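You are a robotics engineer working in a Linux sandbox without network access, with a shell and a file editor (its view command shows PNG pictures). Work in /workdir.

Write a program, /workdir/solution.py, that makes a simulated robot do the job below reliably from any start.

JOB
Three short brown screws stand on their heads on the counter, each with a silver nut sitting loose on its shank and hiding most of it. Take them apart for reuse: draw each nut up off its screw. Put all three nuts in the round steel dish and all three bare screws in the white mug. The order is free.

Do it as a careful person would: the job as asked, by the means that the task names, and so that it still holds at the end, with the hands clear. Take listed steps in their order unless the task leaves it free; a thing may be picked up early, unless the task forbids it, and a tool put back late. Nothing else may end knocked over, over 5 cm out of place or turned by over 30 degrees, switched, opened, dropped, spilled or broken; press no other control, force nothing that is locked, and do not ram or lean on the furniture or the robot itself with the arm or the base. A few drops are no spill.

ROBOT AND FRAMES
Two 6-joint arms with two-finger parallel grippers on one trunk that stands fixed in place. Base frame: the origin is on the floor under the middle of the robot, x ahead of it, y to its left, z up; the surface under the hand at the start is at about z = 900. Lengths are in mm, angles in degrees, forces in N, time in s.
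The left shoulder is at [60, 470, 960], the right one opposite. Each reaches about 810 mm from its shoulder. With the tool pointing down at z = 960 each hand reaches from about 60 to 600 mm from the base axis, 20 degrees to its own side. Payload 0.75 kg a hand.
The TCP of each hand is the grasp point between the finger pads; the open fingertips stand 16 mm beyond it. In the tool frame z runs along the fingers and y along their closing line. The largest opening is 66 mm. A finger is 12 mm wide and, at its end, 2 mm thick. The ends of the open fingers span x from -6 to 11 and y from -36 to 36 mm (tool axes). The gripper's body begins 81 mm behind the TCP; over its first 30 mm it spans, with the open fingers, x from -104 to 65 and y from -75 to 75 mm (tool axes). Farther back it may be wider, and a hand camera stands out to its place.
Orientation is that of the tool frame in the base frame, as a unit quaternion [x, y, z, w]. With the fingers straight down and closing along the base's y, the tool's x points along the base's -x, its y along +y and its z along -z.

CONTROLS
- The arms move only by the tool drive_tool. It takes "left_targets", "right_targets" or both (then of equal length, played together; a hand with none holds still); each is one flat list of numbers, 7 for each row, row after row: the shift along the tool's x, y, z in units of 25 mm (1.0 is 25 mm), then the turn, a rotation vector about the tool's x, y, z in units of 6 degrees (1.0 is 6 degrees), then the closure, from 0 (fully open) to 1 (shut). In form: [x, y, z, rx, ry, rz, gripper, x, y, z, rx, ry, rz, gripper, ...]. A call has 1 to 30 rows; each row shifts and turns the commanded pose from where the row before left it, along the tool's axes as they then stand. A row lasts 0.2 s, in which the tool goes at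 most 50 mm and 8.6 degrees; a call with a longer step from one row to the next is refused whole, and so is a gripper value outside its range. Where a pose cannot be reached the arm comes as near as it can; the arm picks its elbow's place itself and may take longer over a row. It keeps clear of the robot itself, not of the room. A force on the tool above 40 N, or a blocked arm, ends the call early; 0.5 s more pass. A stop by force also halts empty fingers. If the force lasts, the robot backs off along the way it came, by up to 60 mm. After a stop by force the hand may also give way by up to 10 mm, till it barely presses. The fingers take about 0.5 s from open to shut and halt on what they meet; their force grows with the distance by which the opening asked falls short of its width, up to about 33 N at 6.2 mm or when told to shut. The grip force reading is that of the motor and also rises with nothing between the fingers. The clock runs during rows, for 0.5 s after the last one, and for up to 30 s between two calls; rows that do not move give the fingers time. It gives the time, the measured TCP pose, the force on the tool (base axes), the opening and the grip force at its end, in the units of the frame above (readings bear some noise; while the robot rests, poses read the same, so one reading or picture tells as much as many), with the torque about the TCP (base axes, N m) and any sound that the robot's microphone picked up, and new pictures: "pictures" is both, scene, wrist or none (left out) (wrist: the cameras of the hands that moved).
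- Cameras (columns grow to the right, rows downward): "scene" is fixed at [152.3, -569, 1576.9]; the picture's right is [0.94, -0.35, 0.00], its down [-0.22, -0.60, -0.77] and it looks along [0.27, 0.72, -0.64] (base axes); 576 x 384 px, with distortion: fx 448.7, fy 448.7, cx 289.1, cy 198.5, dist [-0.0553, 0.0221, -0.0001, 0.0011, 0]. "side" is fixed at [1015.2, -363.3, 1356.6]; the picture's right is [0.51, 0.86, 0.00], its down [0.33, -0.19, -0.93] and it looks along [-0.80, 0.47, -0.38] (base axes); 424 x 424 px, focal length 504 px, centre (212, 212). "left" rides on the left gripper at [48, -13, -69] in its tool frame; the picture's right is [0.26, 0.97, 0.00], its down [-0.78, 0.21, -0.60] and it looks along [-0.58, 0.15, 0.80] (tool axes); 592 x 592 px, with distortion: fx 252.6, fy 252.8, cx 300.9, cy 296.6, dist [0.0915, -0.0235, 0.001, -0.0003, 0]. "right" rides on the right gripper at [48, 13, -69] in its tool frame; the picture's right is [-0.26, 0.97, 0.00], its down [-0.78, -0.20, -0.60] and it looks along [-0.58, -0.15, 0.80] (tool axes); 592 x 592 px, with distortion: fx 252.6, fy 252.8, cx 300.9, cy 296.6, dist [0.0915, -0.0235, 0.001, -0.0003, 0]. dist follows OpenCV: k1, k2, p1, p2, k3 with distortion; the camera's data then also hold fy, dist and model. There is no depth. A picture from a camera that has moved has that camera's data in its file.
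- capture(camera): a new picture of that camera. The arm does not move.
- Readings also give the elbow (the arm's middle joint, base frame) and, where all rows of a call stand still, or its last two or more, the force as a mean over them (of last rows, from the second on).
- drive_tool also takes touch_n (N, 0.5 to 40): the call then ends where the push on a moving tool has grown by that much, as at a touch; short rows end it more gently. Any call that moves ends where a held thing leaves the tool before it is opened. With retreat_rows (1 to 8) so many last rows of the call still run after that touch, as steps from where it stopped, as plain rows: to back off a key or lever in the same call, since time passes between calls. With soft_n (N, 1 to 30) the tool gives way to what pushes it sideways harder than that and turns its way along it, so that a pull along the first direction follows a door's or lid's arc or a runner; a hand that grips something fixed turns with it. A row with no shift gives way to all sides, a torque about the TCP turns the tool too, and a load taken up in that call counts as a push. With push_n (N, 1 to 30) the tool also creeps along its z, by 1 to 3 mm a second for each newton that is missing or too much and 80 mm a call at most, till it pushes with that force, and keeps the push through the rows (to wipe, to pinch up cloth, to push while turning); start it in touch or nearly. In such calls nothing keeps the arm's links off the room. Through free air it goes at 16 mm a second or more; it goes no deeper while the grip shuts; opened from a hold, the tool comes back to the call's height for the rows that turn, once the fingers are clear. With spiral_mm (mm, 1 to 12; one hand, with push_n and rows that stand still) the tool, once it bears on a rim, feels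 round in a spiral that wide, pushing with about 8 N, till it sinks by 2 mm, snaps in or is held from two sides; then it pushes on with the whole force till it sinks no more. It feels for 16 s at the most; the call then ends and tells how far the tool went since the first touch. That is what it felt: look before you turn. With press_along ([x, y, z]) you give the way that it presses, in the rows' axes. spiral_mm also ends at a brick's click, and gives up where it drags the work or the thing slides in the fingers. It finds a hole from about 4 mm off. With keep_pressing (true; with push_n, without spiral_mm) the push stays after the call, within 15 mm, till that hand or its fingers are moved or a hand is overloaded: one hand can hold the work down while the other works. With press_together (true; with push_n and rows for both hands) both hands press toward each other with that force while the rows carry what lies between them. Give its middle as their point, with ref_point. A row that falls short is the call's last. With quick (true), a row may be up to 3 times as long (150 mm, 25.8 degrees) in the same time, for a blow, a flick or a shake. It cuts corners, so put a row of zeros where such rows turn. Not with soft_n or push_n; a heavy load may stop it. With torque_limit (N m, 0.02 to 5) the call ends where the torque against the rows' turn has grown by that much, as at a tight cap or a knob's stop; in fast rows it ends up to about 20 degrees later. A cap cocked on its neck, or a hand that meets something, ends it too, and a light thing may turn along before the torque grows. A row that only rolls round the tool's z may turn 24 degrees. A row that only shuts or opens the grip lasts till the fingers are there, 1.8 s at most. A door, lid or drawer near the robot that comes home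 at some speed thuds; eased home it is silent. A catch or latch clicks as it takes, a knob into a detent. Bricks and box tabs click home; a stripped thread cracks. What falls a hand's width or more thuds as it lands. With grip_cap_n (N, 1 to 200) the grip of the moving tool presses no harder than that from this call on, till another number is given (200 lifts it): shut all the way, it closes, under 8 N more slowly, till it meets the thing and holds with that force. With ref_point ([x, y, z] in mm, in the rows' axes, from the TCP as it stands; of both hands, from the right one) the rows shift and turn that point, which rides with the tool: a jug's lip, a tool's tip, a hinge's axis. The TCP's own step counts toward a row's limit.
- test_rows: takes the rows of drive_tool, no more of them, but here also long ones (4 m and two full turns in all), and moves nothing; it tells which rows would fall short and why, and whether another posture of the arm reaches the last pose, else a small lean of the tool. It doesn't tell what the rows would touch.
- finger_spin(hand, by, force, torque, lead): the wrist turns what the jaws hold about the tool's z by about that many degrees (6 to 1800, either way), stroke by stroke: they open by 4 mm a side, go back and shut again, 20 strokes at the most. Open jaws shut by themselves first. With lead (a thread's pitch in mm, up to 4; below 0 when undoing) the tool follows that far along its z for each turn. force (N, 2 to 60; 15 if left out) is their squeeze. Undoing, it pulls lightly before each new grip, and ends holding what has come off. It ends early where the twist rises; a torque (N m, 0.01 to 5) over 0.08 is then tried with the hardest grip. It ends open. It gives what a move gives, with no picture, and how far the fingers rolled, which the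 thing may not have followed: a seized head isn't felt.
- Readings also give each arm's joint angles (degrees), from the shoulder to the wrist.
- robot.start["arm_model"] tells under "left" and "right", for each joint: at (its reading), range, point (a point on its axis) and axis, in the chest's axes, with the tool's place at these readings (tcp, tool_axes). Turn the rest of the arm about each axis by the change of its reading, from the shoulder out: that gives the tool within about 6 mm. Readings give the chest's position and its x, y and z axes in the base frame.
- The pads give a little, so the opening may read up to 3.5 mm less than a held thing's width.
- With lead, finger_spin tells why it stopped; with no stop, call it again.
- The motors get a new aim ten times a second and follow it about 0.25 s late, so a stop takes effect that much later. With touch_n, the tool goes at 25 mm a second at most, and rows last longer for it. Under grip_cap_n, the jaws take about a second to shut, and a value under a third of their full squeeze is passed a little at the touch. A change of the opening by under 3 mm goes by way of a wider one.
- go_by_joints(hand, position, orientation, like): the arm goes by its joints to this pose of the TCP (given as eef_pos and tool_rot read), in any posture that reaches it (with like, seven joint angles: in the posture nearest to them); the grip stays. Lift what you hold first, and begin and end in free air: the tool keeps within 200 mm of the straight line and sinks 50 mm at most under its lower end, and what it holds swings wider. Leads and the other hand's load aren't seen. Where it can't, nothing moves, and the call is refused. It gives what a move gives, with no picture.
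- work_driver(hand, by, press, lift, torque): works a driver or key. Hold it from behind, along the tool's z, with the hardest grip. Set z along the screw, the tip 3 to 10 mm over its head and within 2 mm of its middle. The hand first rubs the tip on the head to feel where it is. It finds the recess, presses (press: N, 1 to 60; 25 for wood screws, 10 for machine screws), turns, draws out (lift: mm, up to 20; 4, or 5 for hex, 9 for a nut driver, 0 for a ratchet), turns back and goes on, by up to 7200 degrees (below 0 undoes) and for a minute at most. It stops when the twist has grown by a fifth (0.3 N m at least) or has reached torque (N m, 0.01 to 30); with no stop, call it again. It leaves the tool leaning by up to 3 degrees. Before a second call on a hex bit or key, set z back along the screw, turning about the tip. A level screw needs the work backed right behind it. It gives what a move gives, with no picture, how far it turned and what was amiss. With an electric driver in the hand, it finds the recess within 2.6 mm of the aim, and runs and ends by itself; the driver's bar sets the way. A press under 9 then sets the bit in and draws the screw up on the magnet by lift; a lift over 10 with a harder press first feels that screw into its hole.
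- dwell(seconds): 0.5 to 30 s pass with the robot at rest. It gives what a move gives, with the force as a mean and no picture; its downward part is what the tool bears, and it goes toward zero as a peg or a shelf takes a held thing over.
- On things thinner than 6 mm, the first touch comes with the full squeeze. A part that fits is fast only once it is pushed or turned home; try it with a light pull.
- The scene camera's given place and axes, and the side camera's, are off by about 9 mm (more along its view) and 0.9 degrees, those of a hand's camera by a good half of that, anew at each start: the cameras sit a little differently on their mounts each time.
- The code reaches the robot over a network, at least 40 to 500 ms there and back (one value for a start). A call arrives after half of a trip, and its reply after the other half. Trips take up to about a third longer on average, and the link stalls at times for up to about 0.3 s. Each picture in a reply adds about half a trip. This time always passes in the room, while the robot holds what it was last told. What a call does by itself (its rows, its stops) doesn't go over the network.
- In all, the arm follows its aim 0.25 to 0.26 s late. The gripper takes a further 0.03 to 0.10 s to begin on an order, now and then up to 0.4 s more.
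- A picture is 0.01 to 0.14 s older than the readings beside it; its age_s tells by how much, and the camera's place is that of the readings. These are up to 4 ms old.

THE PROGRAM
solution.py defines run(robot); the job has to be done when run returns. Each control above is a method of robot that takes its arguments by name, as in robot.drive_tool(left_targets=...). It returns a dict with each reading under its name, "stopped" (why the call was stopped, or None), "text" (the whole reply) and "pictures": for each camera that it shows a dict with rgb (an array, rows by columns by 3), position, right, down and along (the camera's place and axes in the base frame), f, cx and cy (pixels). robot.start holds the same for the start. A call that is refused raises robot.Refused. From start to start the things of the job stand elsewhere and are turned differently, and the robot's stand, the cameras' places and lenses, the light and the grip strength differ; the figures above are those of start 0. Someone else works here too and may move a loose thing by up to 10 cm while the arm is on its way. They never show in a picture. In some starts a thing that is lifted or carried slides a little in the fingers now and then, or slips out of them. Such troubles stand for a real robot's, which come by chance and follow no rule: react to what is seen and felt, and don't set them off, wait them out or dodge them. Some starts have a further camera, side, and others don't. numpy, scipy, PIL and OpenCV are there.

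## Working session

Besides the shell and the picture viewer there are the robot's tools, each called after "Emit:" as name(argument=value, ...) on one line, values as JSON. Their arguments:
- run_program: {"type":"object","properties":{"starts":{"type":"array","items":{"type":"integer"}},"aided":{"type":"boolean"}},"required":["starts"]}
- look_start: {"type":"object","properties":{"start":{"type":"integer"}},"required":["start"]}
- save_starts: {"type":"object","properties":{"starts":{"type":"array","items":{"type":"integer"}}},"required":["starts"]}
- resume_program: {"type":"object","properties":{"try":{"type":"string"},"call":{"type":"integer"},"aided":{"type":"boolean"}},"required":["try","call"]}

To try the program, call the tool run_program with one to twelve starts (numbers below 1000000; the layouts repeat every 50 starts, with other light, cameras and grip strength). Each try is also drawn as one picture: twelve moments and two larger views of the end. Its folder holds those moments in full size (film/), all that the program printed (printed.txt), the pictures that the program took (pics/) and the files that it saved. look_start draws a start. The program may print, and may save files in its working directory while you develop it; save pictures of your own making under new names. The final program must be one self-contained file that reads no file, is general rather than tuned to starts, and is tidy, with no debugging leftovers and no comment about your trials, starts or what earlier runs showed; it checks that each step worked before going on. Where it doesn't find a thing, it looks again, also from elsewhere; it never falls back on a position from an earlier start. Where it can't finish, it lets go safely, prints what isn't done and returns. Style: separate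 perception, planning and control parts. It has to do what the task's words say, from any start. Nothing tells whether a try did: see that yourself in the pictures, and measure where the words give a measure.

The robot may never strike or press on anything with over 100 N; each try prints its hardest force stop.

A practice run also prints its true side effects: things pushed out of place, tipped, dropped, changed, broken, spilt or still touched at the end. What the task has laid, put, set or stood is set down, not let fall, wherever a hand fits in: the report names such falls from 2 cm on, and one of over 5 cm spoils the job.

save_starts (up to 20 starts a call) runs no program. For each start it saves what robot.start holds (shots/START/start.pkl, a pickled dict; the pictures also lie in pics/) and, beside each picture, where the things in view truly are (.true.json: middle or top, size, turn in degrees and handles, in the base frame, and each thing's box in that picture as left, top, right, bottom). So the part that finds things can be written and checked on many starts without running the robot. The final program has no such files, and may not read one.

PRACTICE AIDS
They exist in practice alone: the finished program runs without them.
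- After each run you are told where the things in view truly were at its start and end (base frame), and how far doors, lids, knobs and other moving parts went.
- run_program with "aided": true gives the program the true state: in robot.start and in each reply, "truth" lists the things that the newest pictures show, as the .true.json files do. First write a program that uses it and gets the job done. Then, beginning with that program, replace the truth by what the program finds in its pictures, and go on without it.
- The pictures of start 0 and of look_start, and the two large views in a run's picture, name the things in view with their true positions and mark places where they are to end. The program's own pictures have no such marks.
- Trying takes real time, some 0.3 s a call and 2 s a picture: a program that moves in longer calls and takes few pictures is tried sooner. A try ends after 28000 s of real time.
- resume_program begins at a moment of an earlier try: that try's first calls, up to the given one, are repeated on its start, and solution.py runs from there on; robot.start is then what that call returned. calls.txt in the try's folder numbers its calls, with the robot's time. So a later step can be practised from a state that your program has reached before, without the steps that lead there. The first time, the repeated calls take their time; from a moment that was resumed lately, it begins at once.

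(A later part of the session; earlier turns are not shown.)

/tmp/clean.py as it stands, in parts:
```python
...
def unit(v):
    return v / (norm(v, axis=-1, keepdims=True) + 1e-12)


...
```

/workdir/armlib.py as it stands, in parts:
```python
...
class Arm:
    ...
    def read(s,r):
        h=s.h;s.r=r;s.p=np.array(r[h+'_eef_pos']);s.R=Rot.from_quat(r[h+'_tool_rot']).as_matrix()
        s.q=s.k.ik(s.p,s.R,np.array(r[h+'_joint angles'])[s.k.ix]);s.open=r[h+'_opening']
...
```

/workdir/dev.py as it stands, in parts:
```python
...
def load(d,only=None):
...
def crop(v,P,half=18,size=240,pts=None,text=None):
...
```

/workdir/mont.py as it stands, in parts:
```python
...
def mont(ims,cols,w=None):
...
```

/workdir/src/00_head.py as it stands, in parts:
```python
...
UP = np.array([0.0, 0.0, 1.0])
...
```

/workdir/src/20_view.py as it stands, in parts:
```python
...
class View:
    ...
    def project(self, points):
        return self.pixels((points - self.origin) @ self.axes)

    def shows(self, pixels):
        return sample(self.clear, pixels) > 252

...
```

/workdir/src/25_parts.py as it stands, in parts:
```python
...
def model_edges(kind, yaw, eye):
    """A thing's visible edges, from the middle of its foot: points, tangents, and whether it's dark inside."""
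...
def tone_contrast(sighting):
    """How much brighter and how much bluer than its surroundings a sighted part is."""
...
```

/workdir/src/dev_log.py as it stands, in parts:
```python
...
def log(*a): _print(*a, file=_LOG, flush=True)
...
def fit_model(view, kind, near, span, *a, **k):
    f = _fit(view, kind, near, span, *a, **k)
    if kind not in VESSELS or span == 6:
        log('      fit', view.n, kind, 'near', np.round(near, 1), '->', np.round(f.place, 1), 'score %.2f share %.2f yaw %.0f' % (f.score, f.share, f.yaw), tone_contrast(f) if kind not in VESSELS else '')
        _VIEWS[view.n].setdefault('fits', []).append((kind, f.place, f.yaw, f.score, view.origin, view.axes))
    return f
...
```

Emit:
run_program(starts=[320,321,322,323,324,325,326,327,328,329,330,331])

```text
start 320: the program ran to its end; ended at 553 s after 331 calls; force stops 0; side effects: none; picture: runs/022_start320/film.png
truly, at the start (base frame, mm): nut middle [540.0, -260.0, 910.0], turned -90.0 degrees; steel parts dish middle [440.0, 32.0, 921.0], turned -113.0 degrees; tube screw middle [540.0, -260.0, 911.0], turned -90.0 degrees; enamel mug middle [516.0, -154.0, 940.0], turned 22.0 degrees; nut middle [410.0, -250.0, 910.0], turned -90.0 degrees; tube screw middle [410.0, -250.0, 911.0], turned -90.0 degrees; nut middle [500.0, 160.0, 910.0], turned -90.0 degrees; tube screw middle [500.0, 160.0, 911.0], turned -90.0 degrees
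truly, at the end (base frame, mm): nut middle [449.0, 49.0, 918.0], turned -6.0 degrees; steel parts dish middle [440.0, 32.0, 921.0], turned -113.0 degrees; tube screw middle [511.0, -162.0, 916.0], turned -100.0 degrees; enamel mug middle [516.0, -154.0, 940.0], turned 22.0 degrees; nut middle [430.0, 15.0, 918.0], turned -68.0 degrees; tube screw middle [493.0, -155.0, 915.0], turned -128.0 degrees; nut middle [416.0, 46.0, 918.0], turned -84.0 degrees; tube screw middle [511.0, -135.0, 915.0], turned -99.0 degrees; lid middle [540.0, -655.0, 1110.0], turned -90.0 degrees; water bottle middle [540.0, -655.0, 1006.0], turned -90.0 degrees
Setback with a nut: it slipped out of the fingers.
Setback with a nut: it slipped out of the fingers.
Setback with a screw: it slipped out of the fingers.
All nuts are in the dish.
All screws are in the mug.

start 321: the program ran to its end; ended at 812 s after 405 calls; force stops 0; side effects: none; picture: runs/022_start321/film.png
truly, at the start (base frame, mm): nut middle [540.0, -160.0, 910.0], turned -90.0 degrees; steel parts dish middle [585.0, 145.0, 921.0], turned 84.0 degrees; tube screw middle [540.0, -160.0, 911.0], turned -90.0 degrees; enamel mug middle [419.0, -5.0, 940.0], turned 14.0 degrees; nut middle [410.0, -150.0, 910.0], turned -90.0 degrees; tube screw middle [410.0, -150.0, 911.0], turned -90.0 degrees; nut middle [500.0, 260.0, 910.0], turned -90.0 degrees; tube screw middle [500.0, 260.0, 911.0], turned -90.0 degrees
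truly, at the end (base frame, mm): nut middle [617.0, 146.0, 918.0], turned -92.0 degrees; steel parts dish middle [585.0, 145.0, 921.0], turned 84.0 degrees; tube screw middle [430.0, 0.0, 916.0], turned -94.0 degrees; enamel mug middle [419.0, -4.0, 940.0], turned 14.0 degrees; nut middle [578.0, 158.0, 918.0], turned -31.0 degrees; tube screw middle [409.0, 3.0, 915.0], turned -64.0 degrees; nut middle [587.0, 114.0, 918.0], turned 89.0 degrees; lid middle [540.0, -555.0, 1110.0], turned -90.0 degrees; water bottle middle [540.0, -555.0, 1006.0], turned -90.0 degrees; kettle lid middle [428.0, -705.0, 1037.0], turned 180.0 degrees; stove kettle middle [445.0, -705.0, 1012.0], turned 180.0 degrees
Setback with a nut: it slipped out of the fingers.
Setback with a nut: it slipped out of the fingers.
Setback with a screw: it slipped out of the fingers.
All nuts are in the dish.
All screws are in the mug.

start 322: the program ran to its end; ended at 629 s after 318 calls; force stops 0; side effects: none; picture: runs/022_start322/film.png
truly, at the start (base frame, mm): nut middle [440.0, -260.0, 910.0], turned -90.0 degrees; steel parts dish middle [401.0, 30.0, 921.0], turned 180.0 degrees; tube screw middle [440.0, -260.0, 911.0], turned -90.0 degrees; enamel mug middle [442.0, -129.0, 940.0], turned 65.0 degrees; nut middle [310.0, -250.0, 910.0], turned -90.0 degrees; tube screw middle [310.0, -250.0, 911.0], turned -90.0 degrees; nut middle [400.0, 160.0, 910.0], turned -90.0 degrees; tube screw middle [400.0, 160.0, 911.0], turned -90.0 degrees; rubber wedge middle [706.0, 625.0, 1052.0], turned -149.0 degrees; flat screwdriver middle [677.0, 337.0, 912.0], turned 32.0 degrees
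truly, at the end (base frame, mm): nut middle [391.0, 45.0, 918.0], turned -63.0 degrees; steel parts dish middle [401.0, 30.0, 921.0], turned 180.0 degrees; tube screw middle [408.0, -148.0, 916.0], turned -139.0 degrees; enamel mug middle [442.0, -129.0, 940.0], turned 65.0 degrees; nut middle [385.0, 5.0, 918.0], turned -64.0 degrees; nut middle [428.0, 13.0, 918.0], turned -173.0 degrees; tube screw middle [450.0, -125.0, 911.0], turned -28.0 degrees; water bottle middle [440.0, -655.0, 1006.0], turned -90.0 degrees; flat screwdriver middle [677.0, 337.0, 912.0], turned 32.0 degrees; kettle lid middle [328.0, -805.0, 1037.0], turned 180.0 degrees
Setback with a nut: it slipped out of the fingers.
Setback with a nut: it slipped out of the fingers.
Setback with a nut: there's no room to take it.
Setback with a nut: there's no room to take it.
Setback with a screw: it slipped out of the fingers.
All nuts are in the dish.
All screws are in the mug.

start 323: the program ran to its end; ended at 702 s after 380 calls; force stops 0; side effects: none; picture: runs/022_start323/film.png
truly, at the start (base frame, mm): nut middle [540.0, -260.0, 910.0], turned -90.0 degrees; steel parts dish middle [508.0, 29.0, 921.0], turned -160.0 degrees; tube screw middle [540.0, -260.0, 911.0], turned -90.0 degrees; enamel mug middle [418.0, -136.0, 940.0], turned 8.0 degrees; nut middle [410.0, -250.0, 910.0], turned -90.0 degrees; tube screw middle [410.0, -250.0, 911.0], turned -90.0 degrees; nut middle [500.0, 160.0, 910.0], turned -90.0 degrees; tube screw middle [500.0, 160.0, 911.0], turned -90.0 degrees
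truly, at the end (base frame, mm): nut middle [539.0, 30.0, 918.0], turned 167.0 degrees; steel parts dish middle [508.0, 29.0, 921.0], turned -160.0 degrees; tube screw middle [409.0, -142.0, 915.0], turned -48.0 degrees; enamel mug middle [418.0, -136.0, 940.0], turned 8.0 degrees; nut middle [502.0, 17.0, 918.0], turned -12.0 degrees; tube screw middle [394.0, -160.0, 911.0], turned 7.0 degrees; nut middle [481.0, 44.0, 918.0], turned -105.0 degrees; lid middle [540.0, -655.0, 1110.0], turned -90.0 degrees; water bottle middle [540.0, -655.0, 1006.0], turned -90.0 degrees
Setback with a nut: it slipped out of the fingers.
Setback with a nut: it slipped out of the fingers.
Setback with a screw: it slipped out of the fingers.
All nuts are in the dish.
All screws are in the mug.

start 324: the program ran to its end; ended at 1225 s after 538 calls; force stops 0; side effects: none; picture: runs/022_start324/film.png
truly, at the start (base frame, mm): nut middle [490.0, -160.0, 910.0], turned -90.0 degrees; steel parts dish middle [472.0, 154.0, 921.0], turned -87.0 degrees; tube screw middle [490.0, -160.0, 911.0], turned -90.0 degrees; enamel mug middle [338.0, -42.0, 940.0], turned -49.0 degrees; nut middle [360.0, -150.0, 910.0], turned -90.0 degrees; tube screw middle [360.0, -150.0, 911.0], turned -90.0 degrees; nut middle [450.0, 260.0, 910.0], turned -90.0 degrees; tube screw middle [450.0, 260.0, 911.0], turned -90.0 degrees; lid middle [490.0, -555.0, 1110.0], turned -90.0 degrees; water bottle middle [490.0, -555.0, 1006.0], turned -90.0 degrees; kettle lid middle [378.0, -705.0, 1037.0], turned 180.0 degrees; stove kettle middle [395.0, -705.0, 1012.0], turned 180.0 degrees
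truly, at the end (base frame, mm): nut middle [473.0, 153.0, 918.0], turned -98.0 degrees; steel parts dish middle [472.0, 154.0, 921.0], turned -87.0 degrees; tube screw middle [332.0, -19.0, 915.0], turned -71.0 degrees; enamel mug middle [337.0, -43.0, 940.0], turned -50.0 degrees; nut middle [447.0, 169.0, 918.0], turned -157.0 degrees; tube screw middle [309.0, -12.0, 911.0], turned 167.0 degrees; nut middle [475.0, 268.0, 908.0], turned -51.0 degrees; tube screw middle [334.0, -49.0, 911.0], turned 159.0 degrees; lid middle [490.0, -555.0, 1110.0], turned -90.0 degrees; water bottle middle [490.0, -555.0, 1006.0], turned -90.0 degrees; kettle lid middle [378.0, -705.0, 1037.0], turned 180.0 degrees; stove kettle middle [395.0, -705.0, 1012.0], turned 180.0 degrees; flat screwdriver middle [727.0, 437.0, 912.0], turned 32.0 degrees
Setback with a nut: it slipped out of the fingers.
Setback with a nut: it slipped out of the fingers.
Setback with a screw: it slipped out of the fingers.
Not done: only 2 of 3 nuts are known to be in the dish.
All screws are in the mug.

start 325: the program ran to its end; ended at 1258 s after 600 calls; force stops 0; side effects: nut was let fall 3 cm into its place; picture: runs/022_start325/film.png
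truly, at the start (base frame, mm): nut middle [490.0, -210.0, 910.0], turned -90.0 degrees; steel parts dish middle [444.0, 102.0, 921.0], turned -83.0 degrees; tube screw middle [490.0, -210.0, 911.0], turned -90.0 degrees; enamel mug middle [456.0, -58.0, 940.0], turned -95.0 degrees; nut middle [360.0, -200.0, 910.0], turned -90.0 degrees; tube screw middle [360.0, -200.0, 911.0], turned -90.0 degrees; nut middle [450.0, 210.0, 910.0], turned -90.0 degrees; tube screw middle [450.0, 210.0, 911.0], turned -90.0 degrees
truly, at the end (base frame, mm): nut middle [485.0, -187.0, 908.0], turned -29.0 degrees; steel parts dish middle [536.0, 118.0, 921.0], turned -84.0 degrees; tube screw middle [466.0, -35.0, 917.0], turned -66.0 degrees; enamel mug middle [456.0, -58.0, 940.0], turned -95.0 degrees; nut middle [528.0, 135.0, 918.0], turned -36.0 degrees; tube screw middle [451.0, -49.0, 915.0], turned -83.0 degrees; nut middle [522.0, 90.0, 918.0], turned -120.0 degrees; lid middle [490.0, -605.0, 1110.0], turned -90.0 degrees; water bottle middle [490.0, -605.0, 1006.0], turned -90.0 degrees; kettle lid middle [378.0, -755.0, 1037.0], turned 180.0 degrees; stove kettle middle [395.0, -755.0, 1012.0], turned 180.0 degrees
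truly, parts that move: yoke clamp screw turns from 0 (shut) to 1080 (open) degrees: 0 at the start, 0 to 0 on the way, 0 at the end
Setback with a nut: it slipped out of the fingers.
Setback with a nut: it slipped out of the fingers.
Setback with a screw: it slipped out of the fingers.
Setback with a nut on edge: it isn't where it was.
Setback with a nut on edge: it isn't where it was.
Setback with a nut on edge: it isn't where it was.
Setback with a nut on edge: it isn't where it was.
Setback with a nut on edge: it isn't where it was.
Setback with a nut on edge: it isn't where it was.
Not done: only 2 of 3 nuts are known to be in the dish.
All screws are in the mug.

start 326: the program ran to its end; ended at 721 s after 387 calls; force stops 0; side effects: none; picture: runs/022_start326/film.png
truly, at the start (base frame, mm): nut middle [490.0, -210.0, 910.0], turned -90.0 degrees; steel parts dish middle [336.0, 99.0, 921.0], turned -175.0 degrees; tube screw middle [490.0, -210.0, 911.0], turned -90.0 degrees; enamel mug middle [509.0, -128.0, 940.0], turned 90.0 degrees; nut middle [360.0, -200.0, 910.0], turned -90.0 degrees; tube screw middle [360.0, -200.0, 911.0], turned -90.0 degrees; nut middle [450.0, 210.0, 910.0], turned -90.0 degrees; tube screw middle [450.0, 210.0, 911.0], turned -90.0 degrees
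truly, at the end (base frame, mm): nut middle [353.0, 98.0, 918.0], turned -115.0 degrees; steel parts dish middle [336.0, 99.0, 921.0], turned -175.0 degrees; tube screw middle [531.0, -144.0, 916.0], turned -142.0 degrees; enamel mug middle [509.0, -128.0, 940.0], turned 90.0 degrees; nut middle [322.0, 77.0, 918.0], turned -57.0 degrees; tube screw middle [506.0, -148.0, 915.0], turned -90.0 degrees; nut middle [322.0, 124.0, 918.0], turned 66.0 degrees; tube screw middle [516.0, -129.0, 916.0], turned -112.0 degrees; water bottle middle [490.0, -605.0, 1006.0], turned -90.0 degrees; kettle lid middle [378.0, -755.0, 1037.0], turned 180.0 degrees; stove kettle middle [395.0, -755.0, 1012.0], turned 180.0 degrees; flat screwdriver middle [727.0, 387.0, 912.0], turned 32.0 degrees
Setback with a nut: it slipped out of the fingers.
Setback with a nut: it slipped out of the fingers.
Setback with a nut on edge: there's no room to take it.
Setback with a screw: it slipped out of the fingers.
All nuts are in the dish.
All screws are in the mug.

start 327: the program ran to its end; ended at 720 s after 373 calls; force stops 0; side effects: none; picture: runs/022_start327/film.png
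truly, at the start (base frame, mm): nut middle [540.0, -210.0, 910.0], turned -90.0 degrees; steel parts dish middle [576.0, 94.0, 921.0], turned 9.0 degrees; tube screw middle [540.0, -210.0, 911.0], turned -90.0 degrees; enamel mug middle [475.0, -103.0, 940.0], turned 60.0 degrees; nut middle [410.0, -200.0, 910.0], turned -90.0 degrees; tube screw middle [410.0, -200.0, 911.0], turned -90.0 degrees; nut middle [500.0, 210.0, 910.0], turned -90.0 degrees; tube screw middle [500.0, 210.0, 911.0], turned -90.0 degrees
truly, at the end (base frame, mm): nut middle [605.0, 107.0, 918.0], turned -36.0 degrees; steel parts dish middle [576.0, 94.0, 921.0], turned 9.0 degrees; tube screw middle [491.0, -126.0, 917.0], turned -155.0 degrees; enamel mug middle [475.0, -103.0, 940.0], turned 60.0 degrees; nut middle [553.0, 108.0, 918.0], turned -36.0 degrees; tube screw middle [492.0, -103.0, 911.0], turned 16.0 degrees; nut middle [571.0, 74.0, 918.0], turned 83.0 degrees; lid middle [540.0, -605.0, 1110.0], turned -90.0 degrees; water bottle middle [540.0, -605.0, 1006.0], turned -90.0 degrees; kettle lid middle [428.0, -755.0, 1037.0], turned 180.0 degrees; stove kettle middle [445.0, -755.0, 1012.0], turned 180.0 degrees
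Setback with a nut: it slipped out of the fingers.
Setback with a nut: it slipped out of the fingers.
Setback with a screw: it slipped out of the fingers.
All nuts are in the dish.
All screws are in the mug.

start 328: the program ran to its end; ended at 548 s after 317 calls; force stops 0; side effects: none; picture: runs/022_start328/film.png
truly, at the start (base frame, mm): nut middle [490.0, -260.0, 910.0], turned -90.0 degrees; steel parts dish middle [347.0, 22.0, 921.0], turned -169.0 degrees; tube screw middle [490.0, -260.0, 911.0], turned -90.0 degrees; enamel mug middle [508.0, -151.0, 940.0], turned 145.0 degrees; nut middle [360.0, -250.0, 910.0], turned -90.0 degrees; tube screw middle [360.0, -250.0, 911.0], turned -90.0 degrees; nut middle [450.0, 160.0, 910.0], turned -90.0 degrees; tube screw middle [450.0, 160.0, 911.0], turned -90.0 degrees
truly, at the end (base frame, mm): nut middle [377.0, 24.0, 918.0], turned -120.0 degrees; steel parts dish middle [347.0, 22.0, 921.0], turned -168.0 degrees; tube screw middle [526.0, -138.0, 915.0], turned -70.0 degrees; enamel mug middle [508.0, -151.0, 940.0], turned 145.0 degrees; nut middle [337.0, 6.0, 918.0], turned -60.0 degrees; tube screw middle [518.0, -160.0, 915.0], turned -81.0 degrees; nut middle [332.0, 48.0, 918.0], turned -118.0 degrees; tube screw middle [538.0, -155.0, 916.0], turned -175.0 degrees; lid middle [490.0, -655.0, 1110.0], turned -90.0 degrees; water bottle middle [490.0, -655.0, 1006.0], turned -90.0 degrees
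Setback with a nut: it slipped out of the fingers.
Setback with a nut: it slipped out of the fingers.
Setback with a screw: it slipped out of the fingers.
All nuts are in the dish.
All screws are in the mug.

start 329: the program ran to its end; ended at 999 s after 475 calls; force stops 0; side effects: none; picture: runs/022_start329/film.png
truly, at the start (base frame, mm): nut middle [490.0, -210.0, 910.0], turned -90.0 degrees; steel parts dish middle [510.0, 90.0, 921.0], turned -87.0 degrees; tube screw middle [490.0, -210.0, 911.0], turned -90.0 degrees; enamel mug middle [350.0, -85.0, 940.0], turned 100.0 degrees; nut middle [360.0, -200.0, 910.0], turned -90.0 degrees; tube screw middle [360.0, -200.0, 911.0], turned -90.0 degrees; nut middle [450.0, 210.0, 910.0], turned -90.0 degrees; tube screw middle [450.0, 210.0, 911.0], turned -90.0 degrees
truly, at the end (base frame, mm): nut middle [529.0, 91.0, 918.0], turned -40.0 degrees; steel parts dish middle [510.0, 90.0, 921.0], turned -87.0 degrees; tube screw middle [336.0, -101.0, 911.0], turned -89.0 degrees; enamel mug middle [350.0, -85.0, 940.0], turned 100.0 degrees; nut middle [495.0, 64.0, 918.0], turned 115.0 degrees; tube screw middle [353.0, -83.0, 915.0], turned -86.0 degrees; nut middle [500.0, 106.0, 918.0], turned -99.0 degrees; lid middle [490.0, -605.0, 1110.0], turned -90.0 degrees; water bottle middle [490.0, -605.0, 1006.0], turned -90.0 degrees; kettle lid middle [378.0, -755.0, 1037.0], turned 180.0 degrees; stove kettle middle [395.0, -755.0, 1012.0], turned 180.0 degrees
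Setback with a nut: it slipped out of the fingers.
Setback with a screw: it slipped out of the fingers.
Setback with a nut: it slipped out of the fingers.
All nuts are in the dish.
All screws are in the mug.

start 330: the program ran to its end; ended at 867 s after 432 calls; force stops 0; side effects: none; picture: runs/022_start330/film.png
truly, at the start (base frame, mm): nut middle [490.0, -210.0, 910.0], turned -90.0 degrees; steel parts dish middle [376.0, 92.0, 921.0], turned 177.0 degrees; tube screw middle [490.0, -210.0, 911.0], turned -90.0 degrees; enamel mug middle [461.0, -97.0, 940.0], turned -129.0 degrees; nut middle [360.0, -200.0, 910.0], turned -90.0 degrees; tube screw middle [360.0, -200.0, 911.0], turned -90.0 degrees; nut middle [450.0, 210.0, 910.0], turned -90.0 degrees; tube screw middle [450.0, 210.0, 911.0], turned -90.0 degrees
truly, at the end (base frame, mm): nut middle [406.0, 91.0, 918.0], turned -58.0 degrees; steel parts dish middle [376.0, 92.0, 921.0], turned 177.0 degrees; tube screw middle [468.0, -91.0, 911.0], turned 121.0 degrees; enamel mug middle [461.0, -97.0, 940.0], turned -129.0 degrees; nut middle [368.0, 77.0, 918.0], turned -59.0 degrees; tube screw middle [487.0, -63.0, 911.0], turned -47.0 degrees; nut middle [376.0, 122.0, 922.0], turned -50.0 degrees; tube screw middle [463.0, -61.0, 915.0], turned -66.0 degrees; lid middle [490.0, -605.0, 1110.0], turned -90.0 degrees; water bottle middle [490.0, -605.0, 1006.0], turned -90.0 degrees; kettle lid middle [378.0, -755.0, 1037.0], turned 180.0 degrees; stove kettle middle [395.0, -755.0, 1012.0], turned 180.0 degrees
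Setback with a nut: it slipped out of the fingers.
Setback with a nut: it slipped out of the fingers.
Setback with a screw: it slipped out of the fingers.
All nuts are in the dish.
All screws are in the mug.

start 331: the program ran to its end; ended at 900 s after 468 calls; force stops 0; side effects: none; picture: runs/022_start331/film.png
truly, at the start (base frame, mm): nut middle [490.0, -210.0, 910.0], turned -90.0 degrees; steel parts dish middle [530.0, 76.0, 921.0], turned -135.0 degrees; tube screw middle [490.0, -210.0, 911.0], turned -90.0 degrees; enamel mug middle [435.0, -116.0, 940.0], turned 89.0 degrees; nut middle [360.0, -200.0, 910.0], turned -90.0 degrees; tube screw middle [360.0, -200.0, 911.0], turned -90.0 degrees; nut middle [450.0, 210.0, 910.0], turned -90.0 degrees; tube screw middle [450.0, 210.0, 911.0], turned -90.0 degrees
truly, at the end (base frame, mm): nut middle [547.0, 76.0, 918.0], turned -100.0 degrees; steel parts dish middle [530.0, 76.0, 921.0], turned -135.0 degrees; tube screw middle [404.0, -29.0, 911.0], turned -133.0 degrees; enamel mug middle [425.0, -21.0, 940.0], turned 88.0 degrees; nut middle [505.0, 91.0, 918.0], turned 80.0 degrees; tube screw middle [425.0, -44.0, 915.0], turned -35.0 degrees; nut middle [515.0, 49.0, 918.0], turned 175.0 degrees; tube screw middle [437.0, -13.0, 911.0], turned 0.0 degrees; lid middle [490.0, -605.0, 1110.0], turned -90.0 degrees; water bottle middle [490.0, -605.0, 1006.0], turned -90.0 degrees; kettle lid middle [378.0, -755.0, 1037.0], turned 180.0 degrees; stove kettle middle [395.0, -755.0, 1012.0], turned 180.0 degrees; flat screwdriver middle [727.0, 387.0, 912.0], turned 32.0 degrees
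Setback with a nut: it slipped out of the fingers.
Setback with a nut: it slipped out of the fingers.
Setback with a nut: it slipped out of the fingers.
Setback with a screw: it slipped out of the fingers.
All nuts are in the dish.
All screws are in the mug.
```

```bash
cd /workdir && for s in 324 325; do echo == $s; grep -n "^> put_away\|^> survey\|SCENE\|PRINT\|identify\|DROP\|was_there" runs/022_start$s/log.txt | cut -c1-170; done
```

```text
== 324
8:> survey .
49:SCENE P(stack [ 363. -150.  900.] sb0) P(stack [452.2 260.8 900. ] sb0) P(stack [ 492.7 -161.1  900. ] sb0) 283.0 [309.  310.5]
50:> put_away . P(stack [ 492.7 -161.1  900. ] sb0)
63:  = identify . . P(stack [ 492.7 -161.1  900. ] sb0) . . -> S(stack [ 493.6 -157.2  897.7] 0.68) cpu 1.3
90:DROP nut [-0.32  1.35 51.73]
94:PRINT Setback with a nut: it slipped out of the fingers.
97:> put_away . P(nut [ 492.7 -157.7  900. ] sb0)
106:  = identify . . P(nut [ 492.7 -157.7  900. ] sb0) . . -> S(stack [ 494.8 -159.   898.1] 0.68) cpu 1.1
149:> put_away . P(nut [355.8 120.6 900. ] sb0)
162:  = identify . . P(nut [355.8 120.6 900. ] sb0) . . -> S(nut [359.1 119.6 898. ] 0.68) cpu 0.4
207:> put_away . P(screw [ 494.6 -159.9  900. ] sb0)
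218:  = identify . . P(screw [ 494.6 -159.9  900. ] sb0) . . -> S(screw [ 493.5 -158.3  898.1] 0.77) cpu 0.8
263:> put_away . P(stack [452.2 260.8 900. ] sb0)
278:  = identify . . P(stack [452.2 260.8 900. ] sb0) . . -> S(stack [449.5 260.4 898.1] 0.67) cpu 1.1
306:DROP nut [-0.42  1.7  40.1 ]
310:PRINT Setback with a nut: it slipped out of the fingers.
313:> put_away . P(nut [448.8 262.9 900. ] sb0)
322:  = identify . . P(nut [448.8 262.9 900. ] sb0) . . -> None cpu 0.7
329:  = identify . . P(nut [448.8 262.9 900. ] sb0) . . -> None cpu 0.7
336:  = identify . . P(nut [448.8 262.9 900. ] sb0) . . -> None cpu 1.0
343:  = identify . . P(nut [448.8 262.9 900. ] sb0) . . -> None cpu 0.8
350:  = identify . . P(nut [448.8 262.9 900. ] sb0) . . -> None cpu 1.1
410:> put_away . P(screw [449.1 261.5 900. ] sb0)
422:  = identify . . P(screw [449.1 261.5 900. ] sb0) . . -> S(screw [450.1 259.9 898. ] 0.72) cpu 1.4
468:> put_away . P(stack [ 363. -150.  900.] sb0)
482:  = identify . . P(stack [ 363. -150.  900.] sb0) . . -> S(stack [ 361.4 -148.2  898. ] 0.75) cpu 1.0
529:> put_away . P(nut [357.  134.7 900. ] sb0)
543:  = identify . . P(nut [357.  134.7 900. ] sb0) . . -> S(nut [357.9 135.3 898. ] 0.68) cpu 0.6
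595:> put_away . P(screw [ 361.8 -149.   900. ] sb0)
609:  = identify . . P(screw [ 361.8 -149.   900. ] sb0) . . -> S(screw [ 361.3 -148.   899.1] 0.71) cpu 1.4
637:DROP screw [ 360.63 -148.67  940.83]
641:PRINT Setback with a screw: it slipped out of the fingers.
644:> put_away . P(screw [ 360.4 -148.4  900. ] sb0)
656:  = was_there . S(screw [ 360.4 -148.3  898. ] 0.72) -> False cpu 0.0
657:  = identify . . P(screw [ 360.4 -148.4  900. ] sb0) . . -> S(screw [ 360.4 -148.3  898. ] 0.72) cpu 1.0
701:> survey .
787:SCENE P(nut [474.2 267.6 900. ] sb0) 282.0 [309.  310.5]
788:> put_away . P(nut [474.2 267.6 900. ] sb0)
797:  = identify . . P(nut [474.2 267.6 900. ] sb0) . . -> None cpu 0.4
800:  = identify . . P(nut [474.2 267.6 900. ] sb0) . . -> None cpu 0.7
807:  = identify . . P(nut [474.2 267.6 900. ] sb0) . . -> None cpu 0.3
810:  = identify . . P(nut [474.2 267.6 900. ] sb0) . . -> None cpu 0.5
816:  = identify . . P(nut [474.2 267.6 900. ] sb0) . . -> None cpu 0.7
823:  = identify . . P(nut [474.2 267.6 900. ] sb0) . . -> None cpu 0.4
826:  = identify . . P(nut [474.2 267.6 900. ] sb0) . . -> None cpu 0.6
885:> survey .
929:SCENE P(nut [473.  268.4 900. ] sb0) 280.0 [309.  310.5]
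930:> put_away . P(nut [473.  268.4 900. ] sb0)
938:  = identify . . P(nut [473.  268.4 900. ] sb0) . . -> None cpu 0.4
941:  = identify . . P(nut [473.  268.4 900. ] sb0) . . -> None cpu 0.7
948:  = identify . . P(nut [473.  268.4 900. ] sb0) . . -> None cpu 0.3
951:  = identify . . P(nut [473.  268.4 900. ] sb0) . . -> None cpu 0.5
957:  = identify . . P(nut [473.  268.4 900. ] sb0) . . -> None cpu 0.8
964:  = identify . . P(nut [473.  268.4 900. ] sb0) . . -> None cpu 0.7
967:  = identify . . P(nut [473.  268.4 900. ] sb0) . . -> None cpu 1.2
1026:> survey .
1110:SCENE P(nut [674.6 289.8 900. ] sb0) 284.0 [309.  310.5]
1111:> put_away . P(nut [674.6 289.8 900. ] sb0)
1120:  = identify . . P(nut [674.6 289.8 900. ] sb0) . . -> None cpu 0.5
1123:  = identify . . P(nut [674.6 289.8 900. ] sb0) . . -> None cpu 0.9
1130:  = identify . . P(nut [674.6 289.8 900. ] sb0) . . -> None cpu 0.6
1133:  = identify . . P(nut [674.6 289.8 900. ] sb0) . . -> None cpu 0.8
1192:> survey .
1236:SCENE P(nut [640. 378. 900.] sb0) 283.0 [309.  310.5]
1237:> put_away . P(nut [640. 378. 900.] sb0)
1245:  = identify . . P(nut [640. 378. 900.] sb0) . . -> None cpu 1.1
1251:  = identify . . P(nut [640. 378. 900.] sb0) . . -> None cpu 0.9
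1311:PRINT Not done: only 2 of 3 nuts are known to be in the dish.
1312:PRINT All screws are in the mug.
== 325
8:> survey .
50:SCENE P(stack [445.5 210.9 900. ] sb0) P(stack [ 488.7 -206.2  900. ] sb0) P(stack [ 357.8 -196.4  900. ] sb0) 282.0 [264.  265.5]
51:> put_away . P(stack [ 357.8 -196.4  900. ] sb0)
65:  = identify . . P(stack [ 357.8 -196.4  900. ] sb0) . . -> S(stack [ 360. -197.  898.] 0.69) cpu 1.7
92:DROP nut [ 0.47  0.02 48.31]
96:PRINT Setback with a nut: it slipped out of the fingers.
99:> put_away . P(nut [ 357.8 -198.2  900. ] sb0)
108:  = identify . . P(nut [ 357.8 -198.2  900. ] sb0) . . -> S(stack [ 358.8 -198.1  898. ] 0.67) cpu 0.6
157:> put_away . P(nut [353.4  -0.2 900. ] sb0)
170:  = identify . . P(nut [353.4  -0.2 900. ] sb0) . . -> S(nut [354.8   3.6 900.7] 0.60) cpu 0.5
227:> put_away . P(screw [ 358.  -198.4  900. ] sb0)
240:  = identify . . P(screw [ 358.  -198.4  900. ] sb0) . . -> S(screw [ 359.5 -199.1  898. ] 0.68) cpu 0.7
284:> put_away . P(stack [ 488.7 -206.2  900. ] sb0)
297:  = identify . . P(stack [ 488.7 -206.2  900. ] sb0) . . -> S(stack [ 489.4 -209.3  898.1] 0.67) cpu 1.6
324:DROP nut [ 0.75  3.65 46.33]
328:PRINT Setback with a nut: it slipped out of the fingers.
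331:> put_away . P(nut [ 489.1 -205.7  900. ] sb0)
339:  = identify . . P(nut [ 489.1 -205.7  900. ] sb0) . . -> None cpu 0.6
342:  = identify . . P(nut [ 489.1 -205.7  900. ] sb0) . . -> None cpu 0.9
348:  = identify . . P(nut [ 489.1 -205.7  900. ] sb0) . . -> None cpu 0.5
351:  = identify . . P(nut [ 489.1 -205.7  900. ] sb0) . . -> None cpu 0.7
357:  = identify . . P(nut [ 489.1 -205.7  900. ] sb0) . . -> None cpu 0.7
360:  = identify . . P(nut [ 489.1 -205.7  900. ] sb0) . . -> None cpu 1.4
367:  = identify . . P(nut [ 489.1 -205.7  900. ] sb0) . . -> None cpu 1.2
426:> put_away . P(screw [ 488.5 -209.7  900. ] sb0)
438:  = identify . . P(screw [ 488.5 -209.7  900. ] sb0) . . -> S(screw [ 489.  -208.9  898.4] 0.67) cpu 1.6
482:> put_away . P(stack [445.5 210.9 900. ] sb0)
496:  = identify . . P(stack [445.5 210.9 900. ] sb0) . . -> S(stack [450. 208. 899.] 0.65) cpu 1.1
544:> put_away . P(screw [449.9 208.7 900. ] sb0)
559:  = identify . . P(screw [449.9 208.7 900. ] sb0) . . -> S(screw [450.5 207.9 898. ] 0.71) cpu 1.5
587:DROP screw [449.88 208.96 939.59]
591:PRINT Setback with a screw: it slipped out of the fingers.
594:> put_away . P(screw [450.4 209.4 900. ] sb0)
608:  = was_there . S(screw [449.7 208.4 898. ] 0.71) -> False cpu 0.0
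609:  = identify . . P(screw [450.4 209.4 900. ] sb0) . . -> S(screw [449.7 208.4 898. ] 0.71) cpu 1.3
650:> put_away . P(screw [365.2  12.8 900. ] sb0)
667:  = identify . . P(screw [365.2  12.8 900. ] sb0) . . -> S(screw [364.5  11.7 898.7] 0.68) cpu 1.1
712:> survey .
805:SCENE P(nut [ 479.6 -189.   900. ] sb0) 280.0 [265.5]
806:> put_away . P(nut [ 479.6 -189.   900. ] sb0)
815:  = identify . . P(nut [ 479.6 -189.   900. ] sb0) . . -> None cpu 0.4
818:  = identify . . P(nut [ 479.6 -189.   900. ] sb0) . . -> None cpu 0.7
825:  = identify . . P(nut [ 479.6 -189.   900. ] sb0) . . -> None cpu 0.3
828:  = identify . . P(nut [ 479.6 -189.   900. ] sb0) . . -> None cpu 0.8
834:  = was_there . S(nut on edge [ 485.4 -186.8  898. ] 0.49) -> False cpu 0.0
835:  = identify . . P(nut [ 479.6 -189.   900. ] sb0) . . -> S(nut on edge [ 485.4 -186.8  898. ] 0.49) cpu 0.5
846:PRINT Setback with a nut on edge: it isn't where it was.
849:> put_away . P(nut on edge [ 484.3 -187.   899.6] sb1)
859:  = identify . . P(nut on edge [ 484.3 -187.   899.6] sb1) . . -> None cpu 0.5
862:  = identify . . P(nut on edge [ 484.3 -187.   899.6] sb1) . . -> None cpu 0.8
869:  = identify . . P(nut on edge [ 484.3 -187.   899.6] sb1) . . -> None cpu 0.3
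872:  = identify . . P(nut on edge [ 484.3 -187.   899.6] sb1) . . -> None cpu 0.5
878:  = was_there . S(nut on edge [ 485.6 -186.5  898. ] 0.49) -> False cpu 0.0
879:  = identify . . P(nut on edge [ 484.3 -187.   899.6] sb1) . . -> S(nut on edge [ 485.6 -186.5  898. ] 0.49) cpu 0.5
890:PRINT Setback with a nut on edge: it isn't where it was.
893:> put_away . P(nut on edge [ 484.4 -186.7  899.6] sb2)
903:  = identify . . P(nut on edge [ 484.4 -186.7  899.6] sb2) . . -> None cpu 0.4
906:  = identify . . P(nut on edge [ 484.4 -186.7  899.6] sb2) . . -> None cpu 0.7
913:  = identify . . P(nut on edge [ 484.4 -186.7  899.6] sb2) . . -> None cpu 0.5
916:  = identify . . P(nut on edge [ 484.4 -186.7  899.6] sb2) . . -> None cpu 0.7
922:  = was_there . S(nut on edge [ 486.9 -186.4  897. ] 0.50) -> False cpu 0.0
923:  = identify . . P(nut on edge [ 484.4 -186.7  899.6] sb2) . . -> S(nut on edge [ 486.9 -186.4  897. ] 0.50) cpu 0.8
934:PRINT Setback with a nut on edge: it isn't where it was.
937:> put_away . P(nut on edge [ 485.  -186.7  899.5] sb3)
947:  = identify . . P(nut on edge [ 485.  -186.7  899.5] sb3) . . -> None cpu 0.5
950:  = identify . . P(nut on edge [ 485.  -186.7  899.5] sb3) . . -> None cpu 0.8
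957:  = identify . . P(nut on edge [ 485.  -186.7  899.5] sb3) . . -> None cpu 0.5
960:  = identify . . P(nut on edge [ 485.  -186.7  899.5] sb3) . . -> None cpu 0.9
966:  = was_there . S(nut on edge [ 486.2 -186.5  897.8] 0.50) -> False cpu 0.0
967:  = identify . . P(nut on edge [ 485.  -186.7  899.5] sb3) . . -> S(nut on edge [ 486.2 -186.5  897.8] 0.50) cpu 0.5
978:PRINT Setback with a nut on edge: it isn't where it was.
981:> survey .
1028:SCENE P(nut [718. 376. 900.] sb0) 280.0 [265.5]
1029:> put_away . P(nut [718. 376. 900.] sb0)
1037:  = was_there . S(nut on edge [724.5 386.9 902.1] 0.50) -> False cpu 0.0
1038:  = identify . . P(nut [718. 376. 900.] sb0) . . -> S(nut on edge [724.5 386.9 902.1] 0.50) cpu 0.8
1062:PRINT Setback with a nut on edge: it isn't where it was.
1065:> put_away . P(nut on edge [717.9 386.6 898. ] sb1)
1075:  = identify . . P(nut on edge [717.9 386.6 898. ] sb1) . . -> None cpu 1.1
1081:  = identify . . P(nut on edge [717.9 386.6 898. ] sb1) . . -> None cpu 0.9
1140:> survey .
1232:SCENE P(nut [690. 240. 900.] sb0) 280.0 [265.5]
1233:> put_away . P(nut [690. 240. 900.] sb0)
1242:  = identify . . P(nut [690. 240. 900.] sb0) . . -> None cpu 0.6
1245:  = identify . . P(nut [690. 240. 900.] sb0) . . -> None cpu 0.9
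1252:  = identify . . P(nut [690. 240. 900.] sb0) . . -> None cpu 0.4
1255:  = identify . . P(nut [690. 240. 900.] sb0) . . -> None cpu 0.6
1261:  = identify . . P(nut [690. 240. 900.] sb0) . . -> None cpu 0.4
1264:  = was_there . S(nut on edge [712.9 374.4 898. ] 0.58) -> False cpu 0.0
1265:  = identify . . P(nut [690. 240. 900.] sb0) . . -> S(nut on edge [712.9 374.4 898. ] 0.58) cpu 0.4
1267:> put_away . P(nut on edge [711.2 373.1 899.9] sb0)
1275:  = was_there . S(nut on edge [724.8 386.5 901.8] 0.48) -> False cpu 0.0
1276:  = identify . . P(nut on edge [711.2 373.1 899.9] sb0) . . -> S(nut on edge [724.8 386.5 901.8] 0.48) cpu 1.2
1291:PRINT Setback with a nut on edge: it isn't where it was.
1294:> put_away . P(nut on edge [723.  386.9 899.5] sb1)
1303:  = identify . . P(nut on edge [723.  386.9 899.5] sb1) . . -> None cpu 1.2
1309:  = identify . . P(nut on edge [723.  386.9 899.5] sb1) . . -> None cpu 0.8
1368:> survey .
1415:SCENE P(nut [680. 364. 900.] sb0) 280.0 [265.5]
1416:> put_away . P(nut [680. 364. 900.] sb0)
1424:  = identify . . P(nut [680. 364. 900.] sb0) . . -> None cpu 1.1
1430:  = identify . . P(nut [680. 364. 900.] sb0) . . -> None cpu 0.8
1490:PRINT Not done: only 2 of 3 nuts are known to be in the dish.
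1491:PRINT All screws are in the mug.
```

```bash
cd /workdir && cat > t48.py <<'EOF'
from dev import *
import re
cases=[('runs/022_start324',(475,268),-51),('runs/022_start325',(485,-187),-29)]
ims=[]
for d,P,yaw in cases:
    P=np.r_[P,900.]
    L=open(d+'/log.txt').read()
    k=[int(x) for x in re.findall(r'view (\d+)',L[[m.start() for m in re.finditer('DROP nut',L)][1]:])][0]
    st,V,M=load(d,lambda r: norm(r['origin']-P)<290)
    V=[v for v in V if v.n>=k and v.shows(v.project(P+8*UP))]
    for v in V[:15]:
        f=fit_model(v,'nut on edge',P,6,900)
        pts=f.place+model_edges(f.kind,f.yaw,unit(v.origin-f.place))[0]
        ims.append(crop(v,P+8*UP,20,240,pts,'%s v%d d%.0f\n%.2f yaw %.0f %s'%(d[-3:],v.n,norm(v.origin-P),f.score,f.yaw,tone_contrast(f))))
mont(ims,6)
EOF
cat mont.py; python3 t48.py
```

```text
import cv2,sys,numpy as np
def mont(ims,cols,w=None):
    w=w or max(i.shape[1] for i in ims)
    ims=[cv2.resize(i,(w,int(i.shape[0]*w/i.shape[1])),interpolation=cv2.INTER_AREA if w<i.shape[1] else cv2.INTER_CUBIC) for i in ims]
    h=max(i.shape[0] for i in ims)
    rows=(len(ims)+cols-1)//cols
    o=np.zeros((rows*h,cols*w,3),np.uint8)
    for k,i in enumerate(ims):
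        o[k//cols*h:k//cols*h+i.shape[0],k%cols*w:k%cols*w+w]=i
    return o
if __name__=='__main__':
    out,cols,w=sys.argv[1],int(sys.argv[2]),int(sys.argv[3])
    ims=[]
    for f in sys.argv[4:]:
        i=cv2.imread(f)
        if i is None: continue
        cv2.putText(i,f[-32:],(3,14),0,0.5,(0,255,255),1)
        ims.append(i)
    cv2.imwrite(out,mont(ims,cols,w))
```

View /workdir/v/a.png

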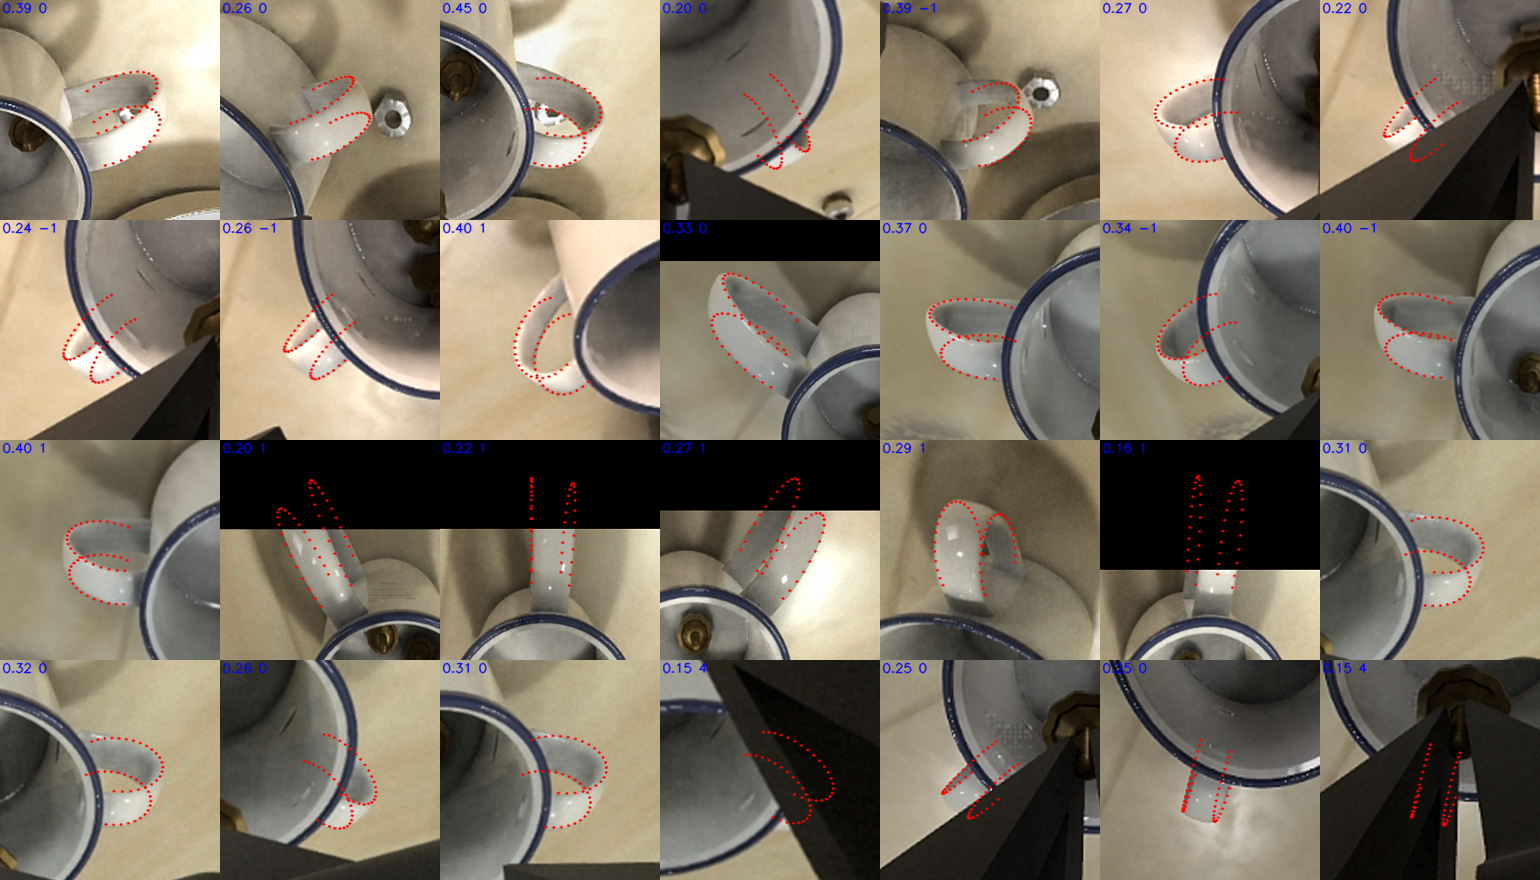

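```bash
cd /workdir && sed -i "s#^mont(ims,6)#cv2.imwrite('v/edge1.png',mont(ims,6))#" t48.py && python3 t48.py
```

```text
(no output)
```

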